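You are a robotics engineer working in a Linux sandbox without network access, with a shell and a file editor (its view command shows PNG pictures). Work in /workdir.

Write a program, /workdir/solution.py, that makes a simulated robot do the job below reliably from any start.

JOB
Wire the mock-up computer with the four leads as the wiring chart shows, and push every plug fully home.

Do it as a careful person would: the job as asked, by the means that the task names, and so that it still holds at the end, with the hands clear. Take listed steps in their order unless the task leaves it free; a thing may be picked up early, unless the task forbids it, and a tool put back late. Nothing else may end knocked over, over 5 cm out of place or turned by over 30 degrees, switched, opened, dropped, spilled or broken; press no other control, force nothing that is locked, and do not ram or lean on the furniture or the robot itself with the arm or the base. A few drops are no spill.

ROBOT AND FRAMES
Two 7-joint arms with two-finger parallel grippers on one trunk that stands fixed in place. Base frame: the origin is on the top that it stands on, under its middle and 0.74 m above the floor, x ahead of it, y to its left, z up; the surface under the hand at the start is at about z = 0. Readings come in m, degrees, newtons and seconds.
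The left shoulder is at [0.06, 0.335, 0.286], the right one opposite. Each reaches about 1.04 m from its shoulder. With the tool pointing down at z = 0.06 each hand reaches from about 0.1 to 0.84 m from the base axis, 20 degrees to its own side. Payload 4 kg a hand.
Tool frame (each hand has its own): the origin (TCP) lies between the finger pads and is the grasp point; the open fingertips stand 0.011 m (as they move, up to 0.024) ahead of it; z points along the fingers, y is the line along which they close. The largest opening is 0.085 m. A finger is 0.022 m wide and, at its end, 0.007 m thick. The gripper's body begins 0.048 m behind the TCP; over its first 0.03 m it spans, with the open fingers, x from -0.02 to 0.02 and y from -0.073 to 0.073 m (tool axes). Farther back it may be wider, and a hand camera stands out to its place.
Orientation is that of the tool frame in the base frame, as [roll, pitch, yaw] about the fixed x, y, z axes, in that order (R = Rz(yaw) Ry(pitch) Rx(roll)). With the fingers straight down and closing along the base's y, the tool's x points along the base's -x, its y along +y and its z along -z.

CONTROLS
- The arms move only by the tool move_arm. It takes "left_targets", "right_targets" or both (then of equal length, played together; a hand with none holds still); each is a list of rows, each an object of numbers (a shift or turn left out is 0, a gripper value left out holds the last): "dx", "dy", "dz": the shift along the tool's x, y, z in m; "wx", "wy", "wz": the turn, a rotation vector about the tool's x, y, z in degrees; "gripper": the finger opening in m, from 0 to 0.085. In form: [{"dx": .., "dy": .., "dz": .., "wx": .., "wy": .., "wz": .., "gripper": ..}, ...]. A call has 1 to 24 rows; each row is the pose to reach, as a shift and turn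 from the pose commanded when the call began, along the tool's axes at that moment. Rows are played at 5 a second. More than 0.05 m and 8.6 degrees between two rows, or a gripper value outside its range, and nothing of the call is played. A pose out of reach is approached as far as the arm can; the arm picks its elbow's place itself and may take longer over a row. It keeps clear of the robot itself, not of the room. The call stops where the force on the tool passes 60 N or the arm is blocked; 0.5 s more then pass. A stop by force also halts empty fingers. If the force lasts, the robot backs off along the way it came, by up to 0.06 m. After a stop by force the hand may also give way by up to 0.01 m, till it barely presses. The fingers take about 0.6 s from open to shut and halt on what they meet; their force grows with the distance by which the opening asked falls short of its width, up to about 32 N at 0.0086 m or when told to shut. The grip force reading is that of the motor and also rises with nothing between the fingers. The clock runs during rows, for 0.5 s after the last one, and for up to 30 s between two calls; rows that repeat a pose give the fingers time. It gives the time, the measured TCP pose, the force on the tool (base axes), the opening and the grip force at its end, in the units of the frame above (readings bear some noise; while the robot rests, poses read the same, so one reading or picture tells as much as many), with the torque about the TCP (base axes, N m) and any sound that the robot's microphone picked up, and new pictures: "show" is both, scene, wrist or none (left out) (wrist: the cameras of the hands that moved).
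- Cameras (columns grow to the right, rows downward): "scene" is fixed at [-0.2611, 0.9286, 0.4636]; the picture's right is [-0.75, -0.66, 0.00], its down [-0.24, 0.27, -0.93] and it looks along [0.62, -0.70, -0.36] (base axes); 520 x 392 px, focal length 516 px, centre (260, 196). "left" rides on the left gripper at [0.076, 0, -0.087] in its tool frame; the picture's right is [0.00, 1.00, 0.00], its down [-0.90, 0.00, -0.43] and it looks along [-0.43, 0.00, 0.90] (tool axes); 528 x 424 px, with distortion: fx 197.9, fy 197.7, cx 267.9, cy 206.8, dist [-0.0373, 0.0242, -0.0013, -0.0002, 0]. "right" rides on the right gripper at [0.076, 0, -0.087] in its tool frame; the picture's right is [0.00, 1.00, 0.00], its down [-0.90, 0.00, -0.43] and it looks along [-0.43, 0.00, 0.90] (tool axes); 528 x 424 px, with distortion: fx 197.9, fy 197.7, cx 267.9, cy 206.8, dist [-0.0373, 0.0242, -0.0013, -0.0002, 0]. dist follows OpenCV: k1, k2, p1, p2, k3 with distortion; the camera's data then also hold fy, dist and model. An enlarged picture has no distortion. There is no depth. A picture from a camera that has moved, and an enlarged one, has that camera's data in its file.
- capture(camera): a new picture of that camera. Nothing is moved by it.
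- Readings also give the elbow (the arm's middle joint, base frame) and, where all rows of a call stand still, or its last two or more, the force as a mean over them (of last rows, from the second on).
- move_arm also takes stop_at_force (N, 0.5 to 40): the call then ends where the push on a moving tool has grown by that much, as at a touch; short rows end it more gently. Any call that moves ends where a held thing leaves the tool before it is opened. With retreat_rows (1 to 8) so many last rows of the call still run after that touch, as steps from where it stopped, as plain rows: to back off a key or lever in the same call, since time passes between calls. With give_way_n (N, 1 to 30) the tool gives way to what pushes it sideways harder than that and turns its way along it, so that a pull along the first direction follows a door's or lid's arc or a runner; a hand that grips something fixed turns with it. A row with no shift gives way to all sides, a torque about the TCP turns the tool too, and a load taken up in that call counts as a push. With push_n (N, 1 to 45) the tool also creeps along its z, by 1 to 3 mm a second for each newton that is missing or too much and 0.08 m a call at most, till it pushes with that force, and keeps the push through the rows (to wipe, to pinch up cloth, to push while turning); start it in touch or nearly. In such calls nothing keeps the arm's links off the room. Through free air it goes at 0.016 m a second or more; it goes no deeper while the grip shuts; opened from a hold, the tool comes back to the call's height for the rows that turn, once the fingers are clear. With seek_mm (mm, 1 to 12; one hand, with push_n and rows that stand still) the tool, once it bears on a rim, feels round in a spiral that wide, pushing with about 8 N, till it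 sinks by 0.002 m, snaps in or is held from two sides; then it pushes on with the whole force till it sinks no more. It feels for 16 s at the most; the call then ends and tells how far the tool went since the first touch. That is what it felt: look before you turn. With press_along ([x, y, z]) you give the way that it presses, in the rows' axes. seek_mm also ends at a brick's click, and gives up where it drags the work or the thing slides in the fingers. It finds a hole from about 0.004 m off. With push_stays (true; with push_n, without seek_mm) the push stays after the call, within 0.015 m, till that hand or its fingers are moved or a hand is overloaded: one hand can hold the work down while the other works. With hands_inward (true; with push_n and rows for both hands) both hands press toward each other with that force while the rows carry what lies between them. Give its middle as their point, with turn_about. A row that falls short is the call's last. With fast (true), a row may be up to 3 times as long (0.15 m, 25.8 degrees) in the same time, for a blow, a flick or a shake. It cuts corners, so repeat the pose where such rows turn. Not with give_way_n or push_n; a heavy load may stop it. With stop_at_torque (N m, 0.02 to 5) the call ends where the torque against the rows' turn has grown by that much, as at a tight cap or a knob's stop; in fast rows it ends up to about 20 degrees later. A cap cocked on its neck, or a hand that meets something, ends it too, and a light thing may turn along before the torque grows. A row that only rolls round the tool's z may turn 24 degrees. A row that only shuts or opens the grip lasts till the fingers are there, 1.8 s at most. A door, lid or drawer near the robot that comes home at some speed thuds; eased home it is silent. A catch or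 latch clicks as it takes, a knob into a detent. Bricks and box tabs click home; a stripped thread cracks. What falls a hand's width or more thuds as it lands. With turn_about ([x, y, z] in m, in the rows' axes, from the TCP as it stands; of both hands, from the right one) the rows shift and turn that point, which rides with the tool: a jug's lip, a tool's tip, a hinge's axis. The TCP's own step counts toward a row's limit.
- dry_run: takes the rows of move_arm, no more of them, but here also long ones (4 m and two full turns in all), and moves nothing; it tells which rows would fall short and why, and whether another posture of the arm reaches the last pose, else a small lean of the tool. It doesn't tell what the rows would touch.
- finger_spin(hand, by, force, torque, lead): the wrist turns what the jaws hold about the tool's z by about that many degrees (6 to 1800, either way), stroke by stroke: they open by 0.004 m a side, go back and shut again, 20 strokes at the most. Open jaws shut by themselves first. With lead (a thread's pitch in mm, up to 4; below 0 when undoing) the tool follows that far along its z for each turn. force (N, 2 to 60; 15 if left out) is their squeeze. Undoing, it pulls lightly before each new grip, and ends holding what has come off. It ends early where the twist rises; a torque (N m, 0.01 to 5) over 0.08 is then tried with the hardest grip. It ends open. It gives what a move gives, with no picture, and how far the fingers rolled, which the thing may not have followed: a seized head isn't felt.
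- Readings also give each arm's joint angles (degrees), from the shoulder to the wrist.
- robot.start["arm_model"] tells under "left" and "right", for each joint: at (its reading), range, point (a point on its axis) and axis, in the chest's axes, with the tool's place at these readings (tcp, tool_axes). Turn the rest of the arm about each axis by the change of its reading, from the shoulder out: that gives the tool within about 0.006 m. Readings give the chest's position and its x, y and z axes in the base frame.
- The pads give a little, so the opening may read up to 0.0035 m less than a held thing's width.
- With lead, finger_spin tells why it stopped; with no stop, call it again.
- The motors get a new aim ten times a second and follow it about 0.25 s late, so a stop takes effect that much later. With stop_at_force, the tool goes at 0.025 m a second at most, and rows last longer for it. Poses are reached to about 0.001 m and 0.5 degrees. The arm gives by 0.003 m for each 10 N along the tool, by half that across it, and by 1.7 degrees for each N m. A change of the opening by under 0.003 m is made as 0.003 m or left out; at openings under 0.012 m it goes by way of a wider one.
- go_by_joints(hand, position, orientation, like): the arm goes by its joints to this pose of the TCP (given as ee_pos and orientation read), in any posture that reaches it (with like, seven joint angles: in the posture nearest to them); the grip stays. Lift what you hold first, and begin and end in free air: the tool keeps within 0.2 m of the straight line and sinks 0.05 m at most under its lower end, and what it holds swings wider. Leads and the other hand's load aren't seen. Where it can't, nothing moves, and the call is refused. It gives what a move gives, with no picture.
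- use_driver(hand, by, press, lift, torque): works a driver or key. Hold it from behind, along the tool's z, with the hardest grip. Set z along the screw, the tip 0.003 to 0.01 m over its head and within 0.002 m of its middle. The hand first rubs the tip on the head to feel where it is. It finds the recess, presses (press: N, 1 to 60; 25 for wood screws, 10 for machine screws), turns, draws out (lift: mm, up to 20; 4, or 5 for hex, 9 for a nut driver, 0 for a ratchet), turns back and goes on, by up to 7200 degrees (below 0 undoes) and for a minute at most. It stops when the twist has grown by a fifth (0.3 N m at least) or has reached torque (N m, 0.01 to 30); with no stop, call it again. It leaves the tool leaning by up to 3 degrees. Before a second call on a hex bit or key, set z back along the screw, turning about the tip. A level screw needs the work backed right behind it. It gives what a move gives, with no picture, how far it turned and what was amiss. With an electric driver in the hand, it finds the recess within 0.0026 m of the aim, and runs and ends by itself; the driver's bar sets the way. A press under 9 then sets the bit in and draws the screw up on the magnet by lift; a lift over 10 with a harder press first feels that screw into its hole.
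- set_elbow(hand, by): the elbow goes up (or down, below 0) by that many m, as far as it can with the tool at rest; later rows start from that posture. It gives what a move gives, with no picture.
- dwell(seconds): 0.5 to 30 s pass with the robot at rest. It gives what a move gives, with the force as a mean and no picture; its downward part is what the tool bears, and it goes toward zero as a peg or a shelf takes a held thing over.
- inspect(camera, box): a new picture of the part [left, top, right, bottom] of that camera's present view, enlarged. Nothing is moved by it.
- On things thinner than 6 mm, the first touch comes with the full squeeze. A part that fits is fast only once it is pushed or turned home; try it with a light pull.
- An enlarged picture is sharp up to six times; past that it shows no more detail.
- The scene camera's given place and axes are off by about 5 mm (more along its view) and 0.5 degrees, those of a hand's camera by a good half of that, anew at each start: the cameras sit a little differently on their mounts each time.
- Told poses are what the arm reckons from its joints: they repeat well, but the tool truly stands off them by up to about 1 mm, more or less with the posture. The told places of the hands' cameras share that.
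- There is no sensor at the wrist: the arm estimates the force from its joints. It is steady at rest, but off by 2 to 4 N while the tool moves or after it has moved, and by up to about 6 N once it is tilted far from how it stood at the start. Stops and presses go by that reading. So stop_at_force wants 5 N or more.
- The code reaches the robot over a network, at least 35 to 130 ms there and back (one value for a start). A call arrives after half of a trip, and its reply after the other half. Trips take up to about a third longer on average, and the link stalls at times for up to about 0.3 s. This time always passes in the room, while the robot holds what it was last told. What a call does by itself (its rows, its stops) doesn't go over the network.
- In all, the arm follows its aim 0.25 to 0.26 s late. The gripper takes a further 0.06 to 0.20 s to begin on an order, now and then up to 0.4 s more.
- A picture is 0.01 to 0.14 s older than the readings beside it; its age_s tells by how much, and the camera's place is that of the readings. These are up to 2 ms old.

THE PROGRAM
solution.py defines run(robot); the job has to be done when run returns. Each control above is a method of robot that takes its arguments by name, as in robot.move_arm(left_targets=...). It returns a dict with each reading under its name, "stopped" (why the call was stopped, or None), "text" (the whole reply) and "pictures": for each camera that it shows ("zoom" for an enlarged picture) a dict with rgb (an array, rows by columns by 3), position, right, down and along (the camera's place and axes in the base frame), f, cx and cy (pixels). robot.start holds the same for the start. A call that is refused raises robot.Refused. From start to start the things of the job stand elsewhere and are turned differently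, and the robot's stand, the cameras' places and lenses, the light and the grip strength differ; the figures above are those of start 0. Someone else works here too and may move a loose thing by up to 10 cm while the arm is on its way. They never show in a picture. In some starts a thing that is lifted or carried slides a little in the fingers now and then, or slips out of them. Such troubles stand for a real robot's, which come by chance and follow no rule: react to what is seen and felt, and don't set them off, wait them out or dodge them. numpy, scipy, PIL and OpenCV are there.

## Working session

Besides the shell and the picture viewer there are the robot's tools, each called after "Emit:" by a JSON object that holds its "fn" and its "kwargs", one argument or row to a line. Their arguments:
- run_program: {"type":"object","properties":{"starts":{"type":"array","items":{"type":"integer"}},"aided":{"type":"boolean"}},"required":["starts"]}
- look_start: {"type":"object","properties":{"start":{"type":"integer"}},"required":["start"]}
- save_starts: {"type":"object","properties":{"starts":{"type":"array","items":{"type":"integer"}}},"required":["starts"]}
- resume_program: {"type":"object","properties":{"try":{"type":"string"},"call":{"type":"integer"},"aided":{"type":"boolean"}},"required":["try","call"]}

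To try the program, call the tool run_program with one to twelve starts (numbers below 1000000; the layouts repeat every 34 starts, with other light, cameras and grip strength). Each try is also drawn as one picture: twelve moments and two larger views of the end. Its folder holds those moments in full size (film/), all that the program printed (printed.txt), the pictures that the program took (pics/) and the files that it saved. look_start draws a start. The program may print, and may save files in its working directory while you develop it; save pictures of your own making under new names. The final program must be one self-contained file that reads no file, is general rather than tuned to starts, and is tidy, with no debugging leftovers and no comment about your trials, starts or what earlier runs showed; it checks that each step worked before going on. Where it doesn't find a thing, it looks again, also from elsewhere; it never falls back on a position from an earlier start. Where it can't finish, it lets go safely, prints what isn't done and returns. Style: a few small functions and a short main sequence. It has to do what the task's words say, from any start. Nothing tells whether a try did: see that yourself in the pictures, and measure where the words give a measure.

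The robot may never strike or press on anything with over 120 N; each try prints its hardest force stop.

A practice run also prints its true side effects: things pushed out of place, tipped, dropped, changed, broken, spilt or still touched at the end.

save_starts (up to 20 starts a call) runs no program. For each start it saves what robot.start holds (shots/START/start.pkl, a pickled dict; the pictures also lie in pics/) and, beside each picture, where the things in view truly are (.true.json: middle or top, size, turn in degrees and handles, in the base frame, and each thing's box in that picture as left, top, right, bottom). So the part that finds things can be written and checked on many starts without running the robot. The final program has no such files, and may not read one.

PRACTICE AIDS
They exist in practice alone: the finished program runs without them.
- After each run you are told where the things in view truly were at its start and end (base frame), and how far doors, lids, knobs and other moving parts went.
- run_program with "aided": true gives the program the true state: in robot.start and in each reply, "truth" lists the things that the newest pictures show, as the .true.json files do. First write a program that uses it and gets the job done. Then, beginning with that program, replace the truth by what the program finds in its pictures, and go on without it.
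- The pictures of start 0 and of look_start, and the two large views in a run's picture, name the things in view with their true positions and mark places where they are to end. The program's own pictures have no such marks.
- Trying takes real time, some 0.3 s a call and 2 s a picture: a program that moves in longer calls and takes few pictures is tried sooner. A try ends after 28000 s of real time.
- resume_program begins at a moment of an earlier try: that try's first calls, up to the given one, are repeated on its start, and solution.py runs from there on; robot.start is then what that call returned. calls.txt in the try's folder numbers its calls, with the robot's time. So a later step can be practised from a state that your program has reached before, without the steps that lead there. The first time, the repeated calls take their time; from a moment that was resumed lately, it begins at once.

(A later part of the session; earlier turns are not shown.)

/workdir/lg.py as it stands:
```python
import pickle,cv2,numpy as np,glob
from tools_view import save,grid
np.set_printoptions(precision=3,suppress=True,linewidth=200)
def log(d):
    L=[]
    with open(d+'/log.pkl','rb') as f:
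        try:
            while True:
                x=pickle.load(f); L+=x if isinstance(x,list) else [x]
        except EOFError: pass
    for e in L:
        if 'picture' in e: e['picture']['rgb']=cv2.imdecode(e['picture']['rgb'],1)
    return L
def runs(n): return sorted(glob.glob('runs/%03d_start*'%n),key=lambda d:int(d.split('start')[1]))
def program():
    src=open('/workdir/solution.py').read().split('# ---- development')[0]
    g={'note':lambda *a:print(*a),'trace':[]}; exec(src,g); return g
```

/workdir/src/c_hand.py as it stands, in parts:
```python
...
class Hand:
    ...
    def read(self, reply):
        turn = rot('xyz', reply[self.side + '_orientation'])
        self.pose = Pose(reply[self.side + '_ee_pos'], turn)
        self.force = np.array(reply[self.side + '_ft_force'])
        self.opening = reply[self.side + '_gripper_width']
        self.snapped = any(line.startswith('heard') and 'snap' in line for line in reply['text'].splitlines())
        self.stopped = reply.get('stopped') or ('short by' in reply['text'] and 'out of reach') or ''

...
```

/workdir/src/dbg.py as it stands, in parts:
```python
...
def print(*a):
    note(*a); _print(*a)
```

View /workdir/v/lay.png

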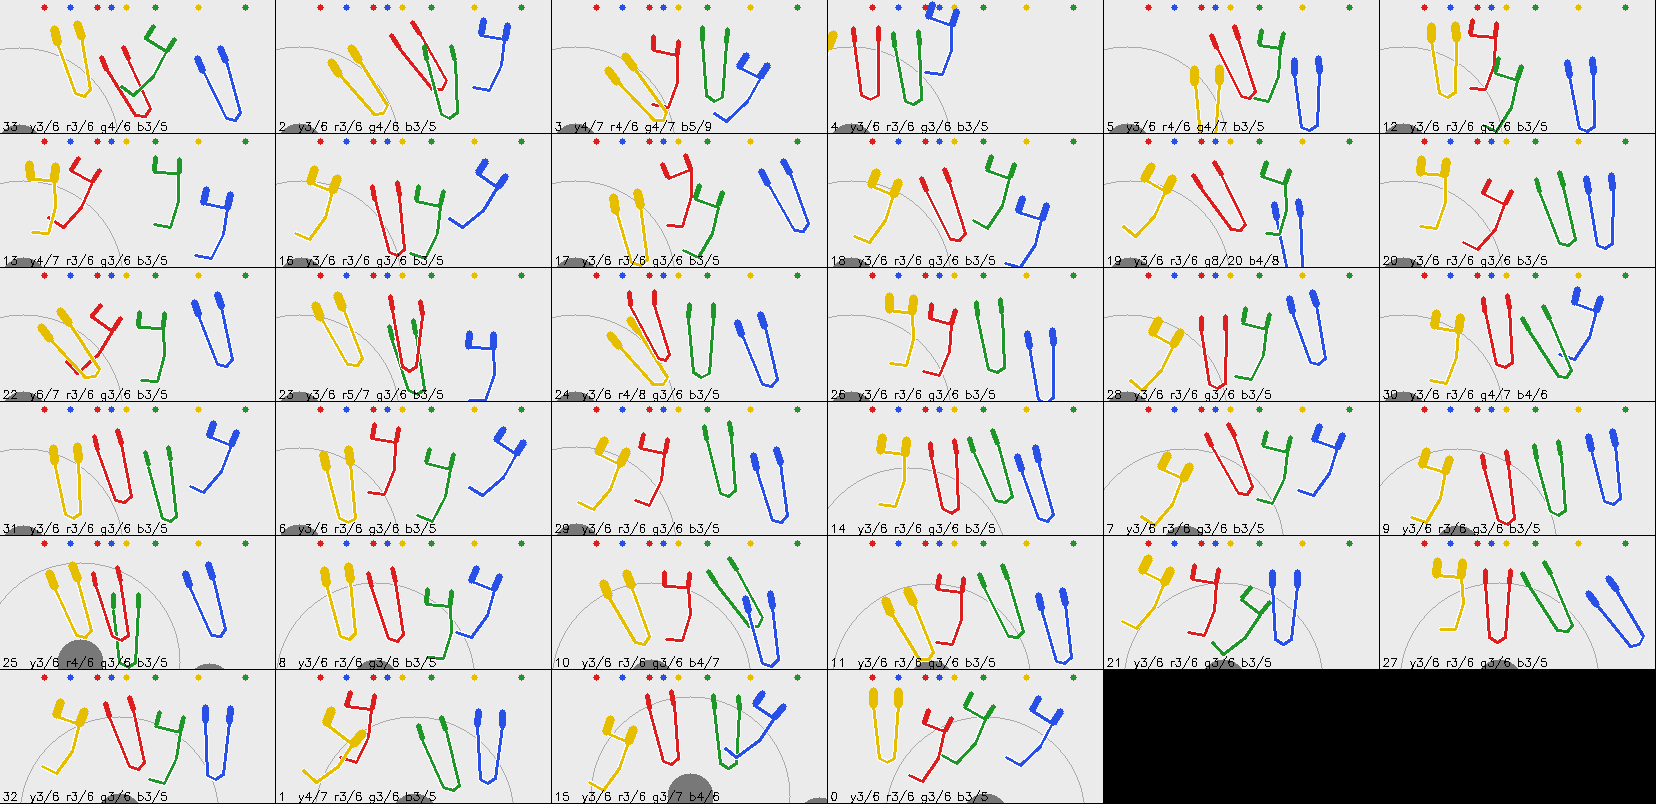

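```bash
cd /workdir && sed -n '/^class Bench/,/^def look_closely/p' src/d_job_v1.py; sed -n '/^def connect/,$p' src/d_job_v1.py | head -150
```

```text
class Bench:
    """A map of the leads in front of the rig, and the loose plugs in it (rig's frame)."""
    STEP, SPINE = 2 * MM, np.array([[.009, 0, 0], MIDDLE, [-BODY, 0, 0]])

    def __init__(self, hand, rig, wired, shift):
        self.rig, self.wired = rig, wired
        self.cells = lattice(span(-.33, -.012, self.STEP), span(-.42, .42, self.STEP), .007)
        self.maps = {colour: np.zeros(self.cells.shape[:2], np.float32) for colour in LEADS}
        for side in (1, -1):
            hand.travel(Pose(rig(shift + [-.10, side * .17, .25]), down()), grip=OPEN)
            hand.aim = hand.pose
            view, points = hand.look_at(rig([-.15, side * .19, 0]), .2), rig(self.cells)
            for colour, lead in LEADS.items():
                seen = view.shows(colour, points) * ((self.cells[..., 1] > 0) == (side > 0))
                for socket in wired & set(lead.sockets):
                    seen[in_line_with(view, colour, socket_pose(rig, socket), points, 4 * MM)] = 0
                self.maps[colour] += seen
        self.plugs = {colour: self.find_plugs(colour) for colour in LEADS}

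    def find_plugs(self, colour):
        """That lead's loose plugs, from right to left."""
        wanted, plugs = len(set(LEADS[colour].sockets) - self.wired), []
        if wanted:
            fit, heading = match_plug(self.maps[colour], self.STEP, LEADS[colour].width, span(-180, 170, 10))
            fit[self.cells[..., 0] > -.022] = 0
        while len(plugs) < wanted and fit.max() > .4:
            cell = np.unravel_index(fit.argmax(), fit.shape)
            plugs.append(plug_at(self.cells[cell], heading[cell]))
            note('   seen', colour, self.cells[cell][:2], heading[cell], round(float(fit.max()), 2))
            for x in (-.015, -.03):
                fit[np.linalg.norm(self.cells - plugs[-1]([x, 0, 0]), axis=-1) < .014] = 0
        return sorted(plugs, key=lambda plug: plug(MIDDLE)[1])

    def in_the_way(self, colour):
        """The other leads' loose plugs that this lead would cover."""
        return [(other, plug) for other in LEADS if other != colour for plug in self.plugs[other]
                if under_loop(colour, plug(self.SPINE), .015).any()]

    def drawbacks(self, colour, spots, shape):
        """How bad those spots are for a plug: under a lead that is wired before it, hard to reach, or by the mat."""
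        x, y, _ = self.rig(spots).T
        cost = 4 * np.clip(.28 - np.hypot(x - SHOULDER[0], y - SHOULDER[1]), 0, None)
        cost += 3 * np.clip(.21 - np.hypot(x, y), 0, None) + 3 * np.clip(-.23 - spots[:, 1], 0, None)
        for other, lead in LEADS.items():
            earlier = list(LEADS).index(other) < list(LEADS).index(colour)
            if other != colour and (earlier or self.wired & set(lead.sockets)):
                cost += .5 * under_loop(other, spots[:, None] + shape(self.SPINE), .035).any(1)
        return cost

    def free_spot(self, colour, plug, heading, held):
        """The nearest pose for that plug, with that heading, where nothing covers it now or later."""
        start, lead, shape = plug(MIDDLE), LEADS[colour], plug_at(np.zeros(3), heading)
        spots = lattice(span(-.25, -.06, .01), span(-.27, .33, .01), lead.height / 2).reshape(-1, 3)
        cost = np.linalg.norm(spots - start, axis=1) + self.drawbacks(colour, spots, shape)
        for other in LEADS:
            for place in (neighbour(MIDDLE) for neighbour in self.plugs[other]):
                gap, side = np.linalg.norm(spots - place, axis=1), np.sign(place[1] - start[1])
                if other != colour:
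                    cost += 20 * np.clip(.05 - gap, 0, None)
                elif np.linalg.norm(place - start) > .012:
                    cost += 20 * np.clip(.045 - gap, 0, None) + (gap > .25) + .2 * ((place[1] - spots[:, 1]) * side < .03)
                    if self.drawbacks(colour, place[None], shape)[0] >= .5:
                        cost += self.drawbacks(colour, spots + .05 * side * Y, shape)
        for socket in self.wired & set(lead.sockets):
            cost += np.linalg.norm(spots - [-.02, SOCKET_Y[socket], 0], axis=1) > .27
        others = sum(self.maps[other] for other in LEADS if other != colour)
        footprint = spots[:, None] + shape(lattice(span(-.035, .01, 3 * MM), span(-.021, .021, 3 * MM), 0).reshape(-1, 3))
        cost += .6 * sample(others, (footprint - self.cells[0, 0])[..., 1::-1] / self.STEP).mean(1)
        poses = (self.rig * (shape + spots[index]) for index in cost.argsort())
        return next(pose for pose in poses if not headroom(pose * held.inv()))


def look_closely(hand, colour, plug):
def connect(hand, bench, socket, plug, grasp):
    """Takes the plug to its socket; if it doesn't go in, lays it down again."""
    rig, colour = bench.rig, COLOUR_AT[socket]
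    held = take(hand, grasp)
    ready = tool_for(rig, socket, held, STANDOFF) + .05 * Z
    try:
        if not (hand.move(hand.pose + .07 * Z) and hand.travel(ready)):
            raise Setback(f'the {colour} plug did not get to {socket}')
        plug_in(hand, rig, socket, held)
    except Setback:
        if hand.opening > 2 * MM:
            hand.move(hand.pose + rig.turn.apply(X) * min(0, -.06 - rig.inv()(hand.pose.at)[0]))
            put_down(hand, bench.free_spot(colour, rig.inv() * plug, 0, held), held, .07)
        raise


# ---------------------------------------------------------------- the job

def choose_end(bench, colour):
    """The plug to take and its socket. A lead's first plug moves a little away from its second, which stays put."""
    sockets = [socket for socket in LEADS[colour].sockets if socket not in bench.wired]
    plugs = bench.plugs[colour]
    if not plugs:
        raise Setback(f'no loose {colour} plug is in sight')

    def cost(choice):
        end, socket = choice
        gap = (SOCKET_Y[socket] - plugs[end - 1](MIDDLE)[1]) * (1 if end else -1)
        return abs(gap) + (gap < .035) + CROSS * (socket != sockets[end - 1])

    end, socket = min(product(range(len(plugs)), sockets), key=cost)
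    return plugs[end], socket

CROSS = 0.0

def work_on(hand, rig, wired, colour, setbacks, moves):
    """One step for this lead: a plug is moved out of its way, laid ready, or plugged in."""
    shift = np.array([(0, 0, 0), (-.05, .06, .03), (-.05, -.06, .03)][setbacks[colour] % 3])
    bench = Bench(hand, rig, wired, shift)
    plug, socket = choose_end(bench, colour)
    for other, blocking in bench.in_the_way(colour):
        if moves[other] < 5:
            colour, plug, socket = other, blocking, None
            break
    note('==', colour, socket, 'call', hand.robot.calls, 't', hand.robot.last['time'])
    moves[colour] += socket is None
    plug, cables = look_closely(hand, colour, rig * plug)
    grasp = plan_grasp(rig, colour, plug, cables, socket, by_cable=setbacks[colour] % 3 == 2)
    if not grasp.direct:
        return set_aside(hand, bench, colour, plug, grasp)
    connect(hand, bench, socket, plug, grasp)
    if not is_home(hand, rig, socket):
        raise Setback(f'the {colour} plug did not stay in {socket}')
    wired.add(socket)


def wire(hand, rig, wired):
    """Works through the leads, putting off one that gives trouble, and checks every plug at the end."""
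    setbacks, moves = Counter(), Counter()
    for _ in range(50):
        unfinished = [colour for colour, lead in LEADS.items() if not wired >= set(lead.sockets)]
        colour = min(unfinished, key=lambda colour: setbacks[colour] // 4, default=None)
        try:
            if unfinished:
                work_on(hand, rig, wired, colour, setbacks, moves)
            if len(wired) == len(SOCKET_Y):
                wired -= {socket for socket in sorted(wired, key=SOCKET_Y.get) if not is_home(hand, rig, socket)}
        except Setback as setback:
            print(f'Trying again: {setback}.')
            setbacks[colour] += 1
            let_go(hand)
        else:
            if len(wired) == len(SOCKET_Y):
                return


def run(robot):
    hand, wired = Hand(robot, 'left'), set()
    try:
        Hand(robot, 'right').move(Pose([.25, -.5, .42], down(-40)))
        hand.take_posture()
        wire(hand, measure_rig(hand), wired)
    except (Setback, robot.Refused) as trouble:
        print(f'Giving up: {trouble}.')
        let_go(hand)
    hand.travel(Pose([.3, hand.pose.at[1], .3], down()), grip=OPEN)
    missing = [socket for socket in SOCKET_Y if socket not in wired]
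    print('Not done: no plug is home in ' + ', '.join(missing) + '.' if missing else 'All eight plugs are home.')
```

```bash
cd /workdir && python ortho.py 17 0 9 && python -c "
import cv2; im=cv2.imread('v/s.png'); print(im.shape)"; grep -E '^==|->' runs/017_start0/notes.txt | cut -c1-80
```

```text
23
(1242, 1728, 3)
== blue None call 27 t 53.7
== blue None call 48 t 89.5
== green COMPUTER SOUND call 69 t 123.5
== green SPEAKER IN call 105 t 169.1
== yellow COMPUTER VIDEO call 142 t 217.6
== yellow MONITOR IN call 177 t 262.7
== red COMPUTER POWER call 212 t 310.5
== red BATTERY OUT call 247 t 352.5
== blue COMPUTER USB call 282 t 396.9
== blue DRIVE DATA call 317 t 439.8
== blue DRIVE DATA call 338 t 473.4
```

View /workdir/v/s.png

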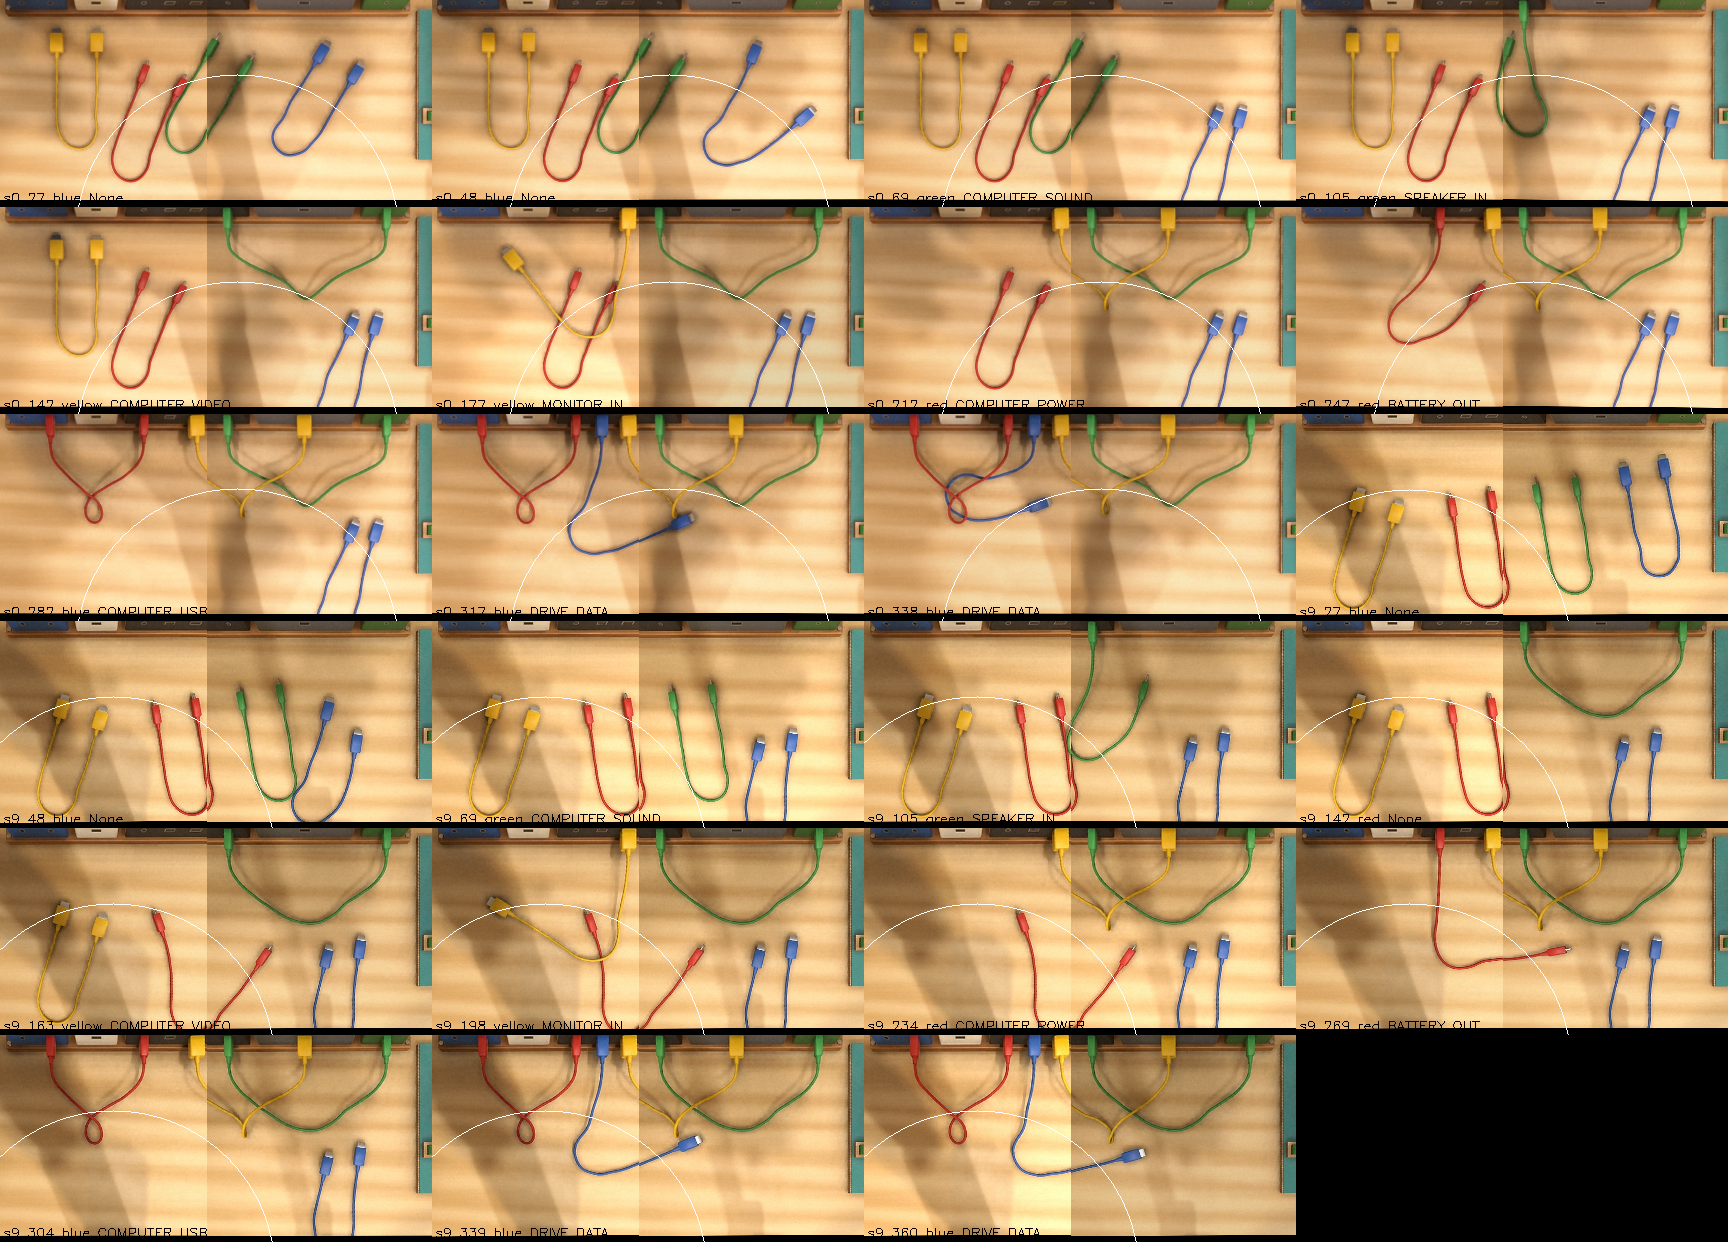

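```bash
cd /workdir && for d in runs/017_* runs/019_*; do python - $d <<'E'
import sys,re,os
d=sys.argv[1]
N=open(d+'/notes.txt').read().splitlines()
if not os.path.exists(d+'/moves.txt'): sys.exit()
M=[l for l in open(d+'/moves.txt') if 'squeeze<take' in l]
T=[i for i,l in enumerate(N) if l.startswith('took')]
for i,m in zip(T,M):
    o=float(N[i].split()[1])
    if o<6:
        g=[l for l in N[max(0,i-8):i] if l.startswith('grasp')]
        print(d[5:],N[i],'|',g[-1] if g else '', '|',m.split('[')[1].strip(),m.split('[')[2].split(']')[0], m.split(' f[')[1].split(']')[0])
E
done
```

```text
017_start0 took 2.8 [-0.309 -0.688 0.042] | grasp 6.48 4.0 False (0, -24, 0, 0, 0) | 254 347 29] 0 24 -66 -1 1 1
017_start1 took 2.7 [ 0.121 0.484 -0.026] | grasp 6.4 4.0 False (0, -20, 0, 0, 0) | 252 300 28] 0 20 -68 -1 -1 1
017_start25 took 0.3 [ 0.075 -0.192 0.179] | grasp 2.4 12.0 False (0, -20, 0, 0, 0) | 256 238 40] 0 17 36 -1 0 21
017_start3 took 5.5 [-0.176 -0.411 0.5 ] | grasp 6.0 4.0 False (0, 0, 0, 0, 0) | 317 112 27] 0 0 37 1 0 1
019_start0 took 2.8 [0.414 0.983 0.636] | grasp 6.16 4.0 False (0, -8, 0, 0, 0) | 336 557 35] 0 8 52 2 1 0
019_start0 took 3.2 [ 0.063 -0.332 0.69 ] | grasp 6.28 4.0 False (0, -4, 0, 0, 0) | 329 498 33] 0 4 61 1 2 0
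019_start0 took 3.6 [ 0. -0.2 1.8] | grasp 6.0 4.0 False (0, 0, 0, 0, 0) | 329 539 35] 0 0 -3 0 1 4
019_start0 took 2.8 [-0.73 0.024 0.246] | grasp 6.92 4.0 False (0, -16, 0, 0, 0) | 240 453 28] 0 16 -19 -1 2 -1
019_start0 took 3.2 [-0.532 0.389 0.407] | grasp 6.48 4.0 False (0, -4, 0, 0, 0) | 313 468 26] 0 0 -14 2 2 1
019_start0 took 2.8 [-0.758 -0.005 -0.685] | grasp 6.0 4.0 False (0, 0, 0, 0, 0) | 324 571 24] 0 0 7 0 1 1
019_start1 took 3.2 [-0.358 -0.344 -0.047] | grasp 6.6 4.0 False (0, 0, 0, 0, 0) | 344 347 25] 0 0 53 -2 -1 0
019_start1 took 3.2 [-0.198 0.211 0.094] | grasp 6.6 4.0 False (0, 0, 0, 0, 0) | 345 351 25] 0 0 46 -1 -1 1
019_start1 took 0.0 [ 0.396 0.083 -0.011] | grasp 6.0 4.0 False (0, 0, 0, 0, 0) | 343 378 37] 0 0 46 0 -1 0
019_start1 took 0.0 [-0.714 -0.426 0.459] | grasp 6.4 4.0 False (0, 0, -4, 0, 0) | 346 378 33] -4 0 45 0 0 2
019_start1 took 2.7 [ 0.155 0.122 -0.01 ] | grasp 6.28 4.0 False (0, -4, 0, 0, 0) | 344 374 36] 0 4 47 0 0 0
019_start1 took 1.1 [-0.188 -0.383 0.693] | grasp 6.2 4.0 False (0, 0, 0, 0, 0) | 337 362 35] 0 0 48 -1 -1 0
019_start1 took 3.2 [-0.116 0.361 -0.131] | grasp 6.4 4.0 False (0, 0, 0, 0, 0) | 339 361 35] 0 0 46 -1 -2 0
019_start1 took 1.1 [ 0.015 -0.112 0.565] | grasp 6.28 4.0 False (0, 4, 0, 0, 0) | 340 366 37] 0 -4 49 -1 -1 0
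019_start1 took 2.7 [-0.291 -0.123 0.208] | grasp 6.4 4.0 False (0, 0, -4, 0, 0) | 346 373 36] -4 0 56 1 0 2
019_start1 took 3.2 [ 0.044 -0.49 0.397] | grasp 6.4 4.0 False (0, 0, 0, 0, 0) | 336 359 37] 0 0 47 0 0 0
019_start1 took 0.0 [-0.522 0.073 0.361] | grasp 6.0 4.0 False (0, 0, 0, 0, 0) | 344 374 42] 0 0 47 -1 -1 0
019_start1 took 5.9 [ 0.118 0.645 -0.027] | grasp 6.0 4.0 False (0, 0, 0, 0, 0) | 348 552 25] 0 0 28 0 -1 0
019_start12 took 5.6 [-0.34 -0.333 -0.382] | grasp 6.0 4.0 False (0, 0, 0, 0, 0) | 352 47 28] 0 0 29 -1 0 1
019_start12 took 0.0 [-0.4 -1.1 0.1] | grasp 6.0 4.0 False (0, 0, 0, 0, 0) | 347 24 29] 0 0 12 0 0 3
019_start12 took 5.6 [-0.098 0.437 -0.616] | grasp 6.0 4.0 False (0, 0, 0, 0, 0) | 350 20 28] 0 0 8 0 0 3
019_start12 took 5.6 [0.131 0.678 0.274] | grasp 6.0 4.0 False (0, 0, 0, 0, 0) | 347 250 27] 0 0 29 -2 0 1
019_start12 took 2.7 [-0.119 0.11 -0.149] | grasp 12.36 4.0 False (0, 8, 0, 0, 12) | 311 156 26] 0 -8 -12 1 0 2
019_start12 took 0.0 [-0.941 0.406 0.872] | grasp 13.42 4.0 False (0, -16, 0, 0, 13) | 306 191 38] 0 16 -10 -1 -1 1
019_start12 took 0.0 [0.182 0.296 0.209] | grasp 15.08 4.0 False (0, -4, 0, 0, 18) | 331 186 33] 0 4 -16 -2 0 2
019_start12 took 0.0 [ 0.378 0.272 -0.14 ] | grasp 13.42 4.0 False (0, -16, 0, 0, 13) | 307 192 34] 0 16 -11 -2 0 3
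019_start12 took 0.0 [-0.407 -0.484 0.245] | grasp 14.24 4.0 False (0, -12, 0, 0, 16) | 332 191 33] 0 12 -15 -3 0 2
019_start12 took 0.4 [ 0.544 -0.496 0.577] | grasp 13.92 4.0 False (0, -16, 0, 0, 14) | 308 195 31] 0 16 -10 1 0 1
019_start12 took 0.0 [-0.3 -0.7 1.5] | grasp 13.42 4.0 False (0, -16, 0, 0, 13) | 308 200 31] 0 16 -9 -1 -1 3
019_start25 took 2.9 [-0.151 -0.318 0.022] | grasp 8.56 4.0 False (0, -8, -4, 0, 4) | 276 319 27] -4 8 -8 0 2 2
019_start25 took 0.0 [ 0.282 -0.69 0.67 ] | grasp 8.48 4.0 False (0, -4, -4, 0, 4) | 287 260 29] -4 4 -34 0 2 2
019_start25 took 2.9 [-0.081 0.28 -0.953] | grasp 6.16 4.0 False (0, -8, 0, 0, 0) | 284 254 27] 0 8 -43 2 2 -1
019_start3 took 3.2 [ 0.075 0.606 -0.023] | grasp 6.88 4.0 False (0, -4, 0, 0, 0) | 292 134 32] 0 4 -23 -2 -1 2
019_start3 took 2.8 [-0.65 0.389 -0.817] | grasp 6.92 4.0 False (0, -16, 0, 0, 0) | 307 184 33] 0 16 -9 0 -3 0
019_start3 took 2.3 [-0.159 0.483 0.387] | grasp 7.2 4.0 False (0, -20, 0, 0, 0) | 291 158 33] 0 20 -4 -1 -1 1
019_start3 took 0.0 [ 0.407 -0.131 0.299] | grasp 6.4 4.0 False (0, 0, 0, 0, 0) | 337 -127 34] 0 0 -39 1 -1 1
019_start3 took 0.0 [ 0.7 -0.8 2.3] | grasp 6.48 4.0 False (0, 4, 0, 0, 0) | 340 -123 33] 0 -5 -41 1 -1 2
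019_start3 took 0.0 [0.8 0.2 1.9] | grasp 6.48 4.0 False (0, 4, 0, 0, 0) | 343 -122 31] 0 -4 -37 2 -2 5
019_start3 took 2.8 [ 0.8 -0.2 1.8] | grasp 6.6 4.0 False (0, 0, 0, 0, 0) | 341 -121 28] 0 0 -36 1 -2 3
019_start3 took 3.2 [0.428 0.324 0.316] | grasp 6.68 4.0 False (0, 4, 0, 0, 0) | 341 -121 28] 0 -4 -45 0 -2 0
019_start3 took 3.2 [-0.626 0.344 -0.29 ] | grasp 6.0 4.0 False (0, 0, 0, 0, 0) | 319 -167 32] 0 0 2 2 0 0
019_start3 took 5.5 [-0.818 -0.02 0.621] | grasp 6.0 4.0 False (0, 0, 0, 0, 0) | 308 -146 33] 0 0 1 0 -1 1
019_start3 took 0.0 [-0.049 -0.533 -0.42 ] | grasp 6.0 4.0 False (0, 0, 0, 0, 0) | 308 -137 44] 0 0 -68 0 -2 0
```

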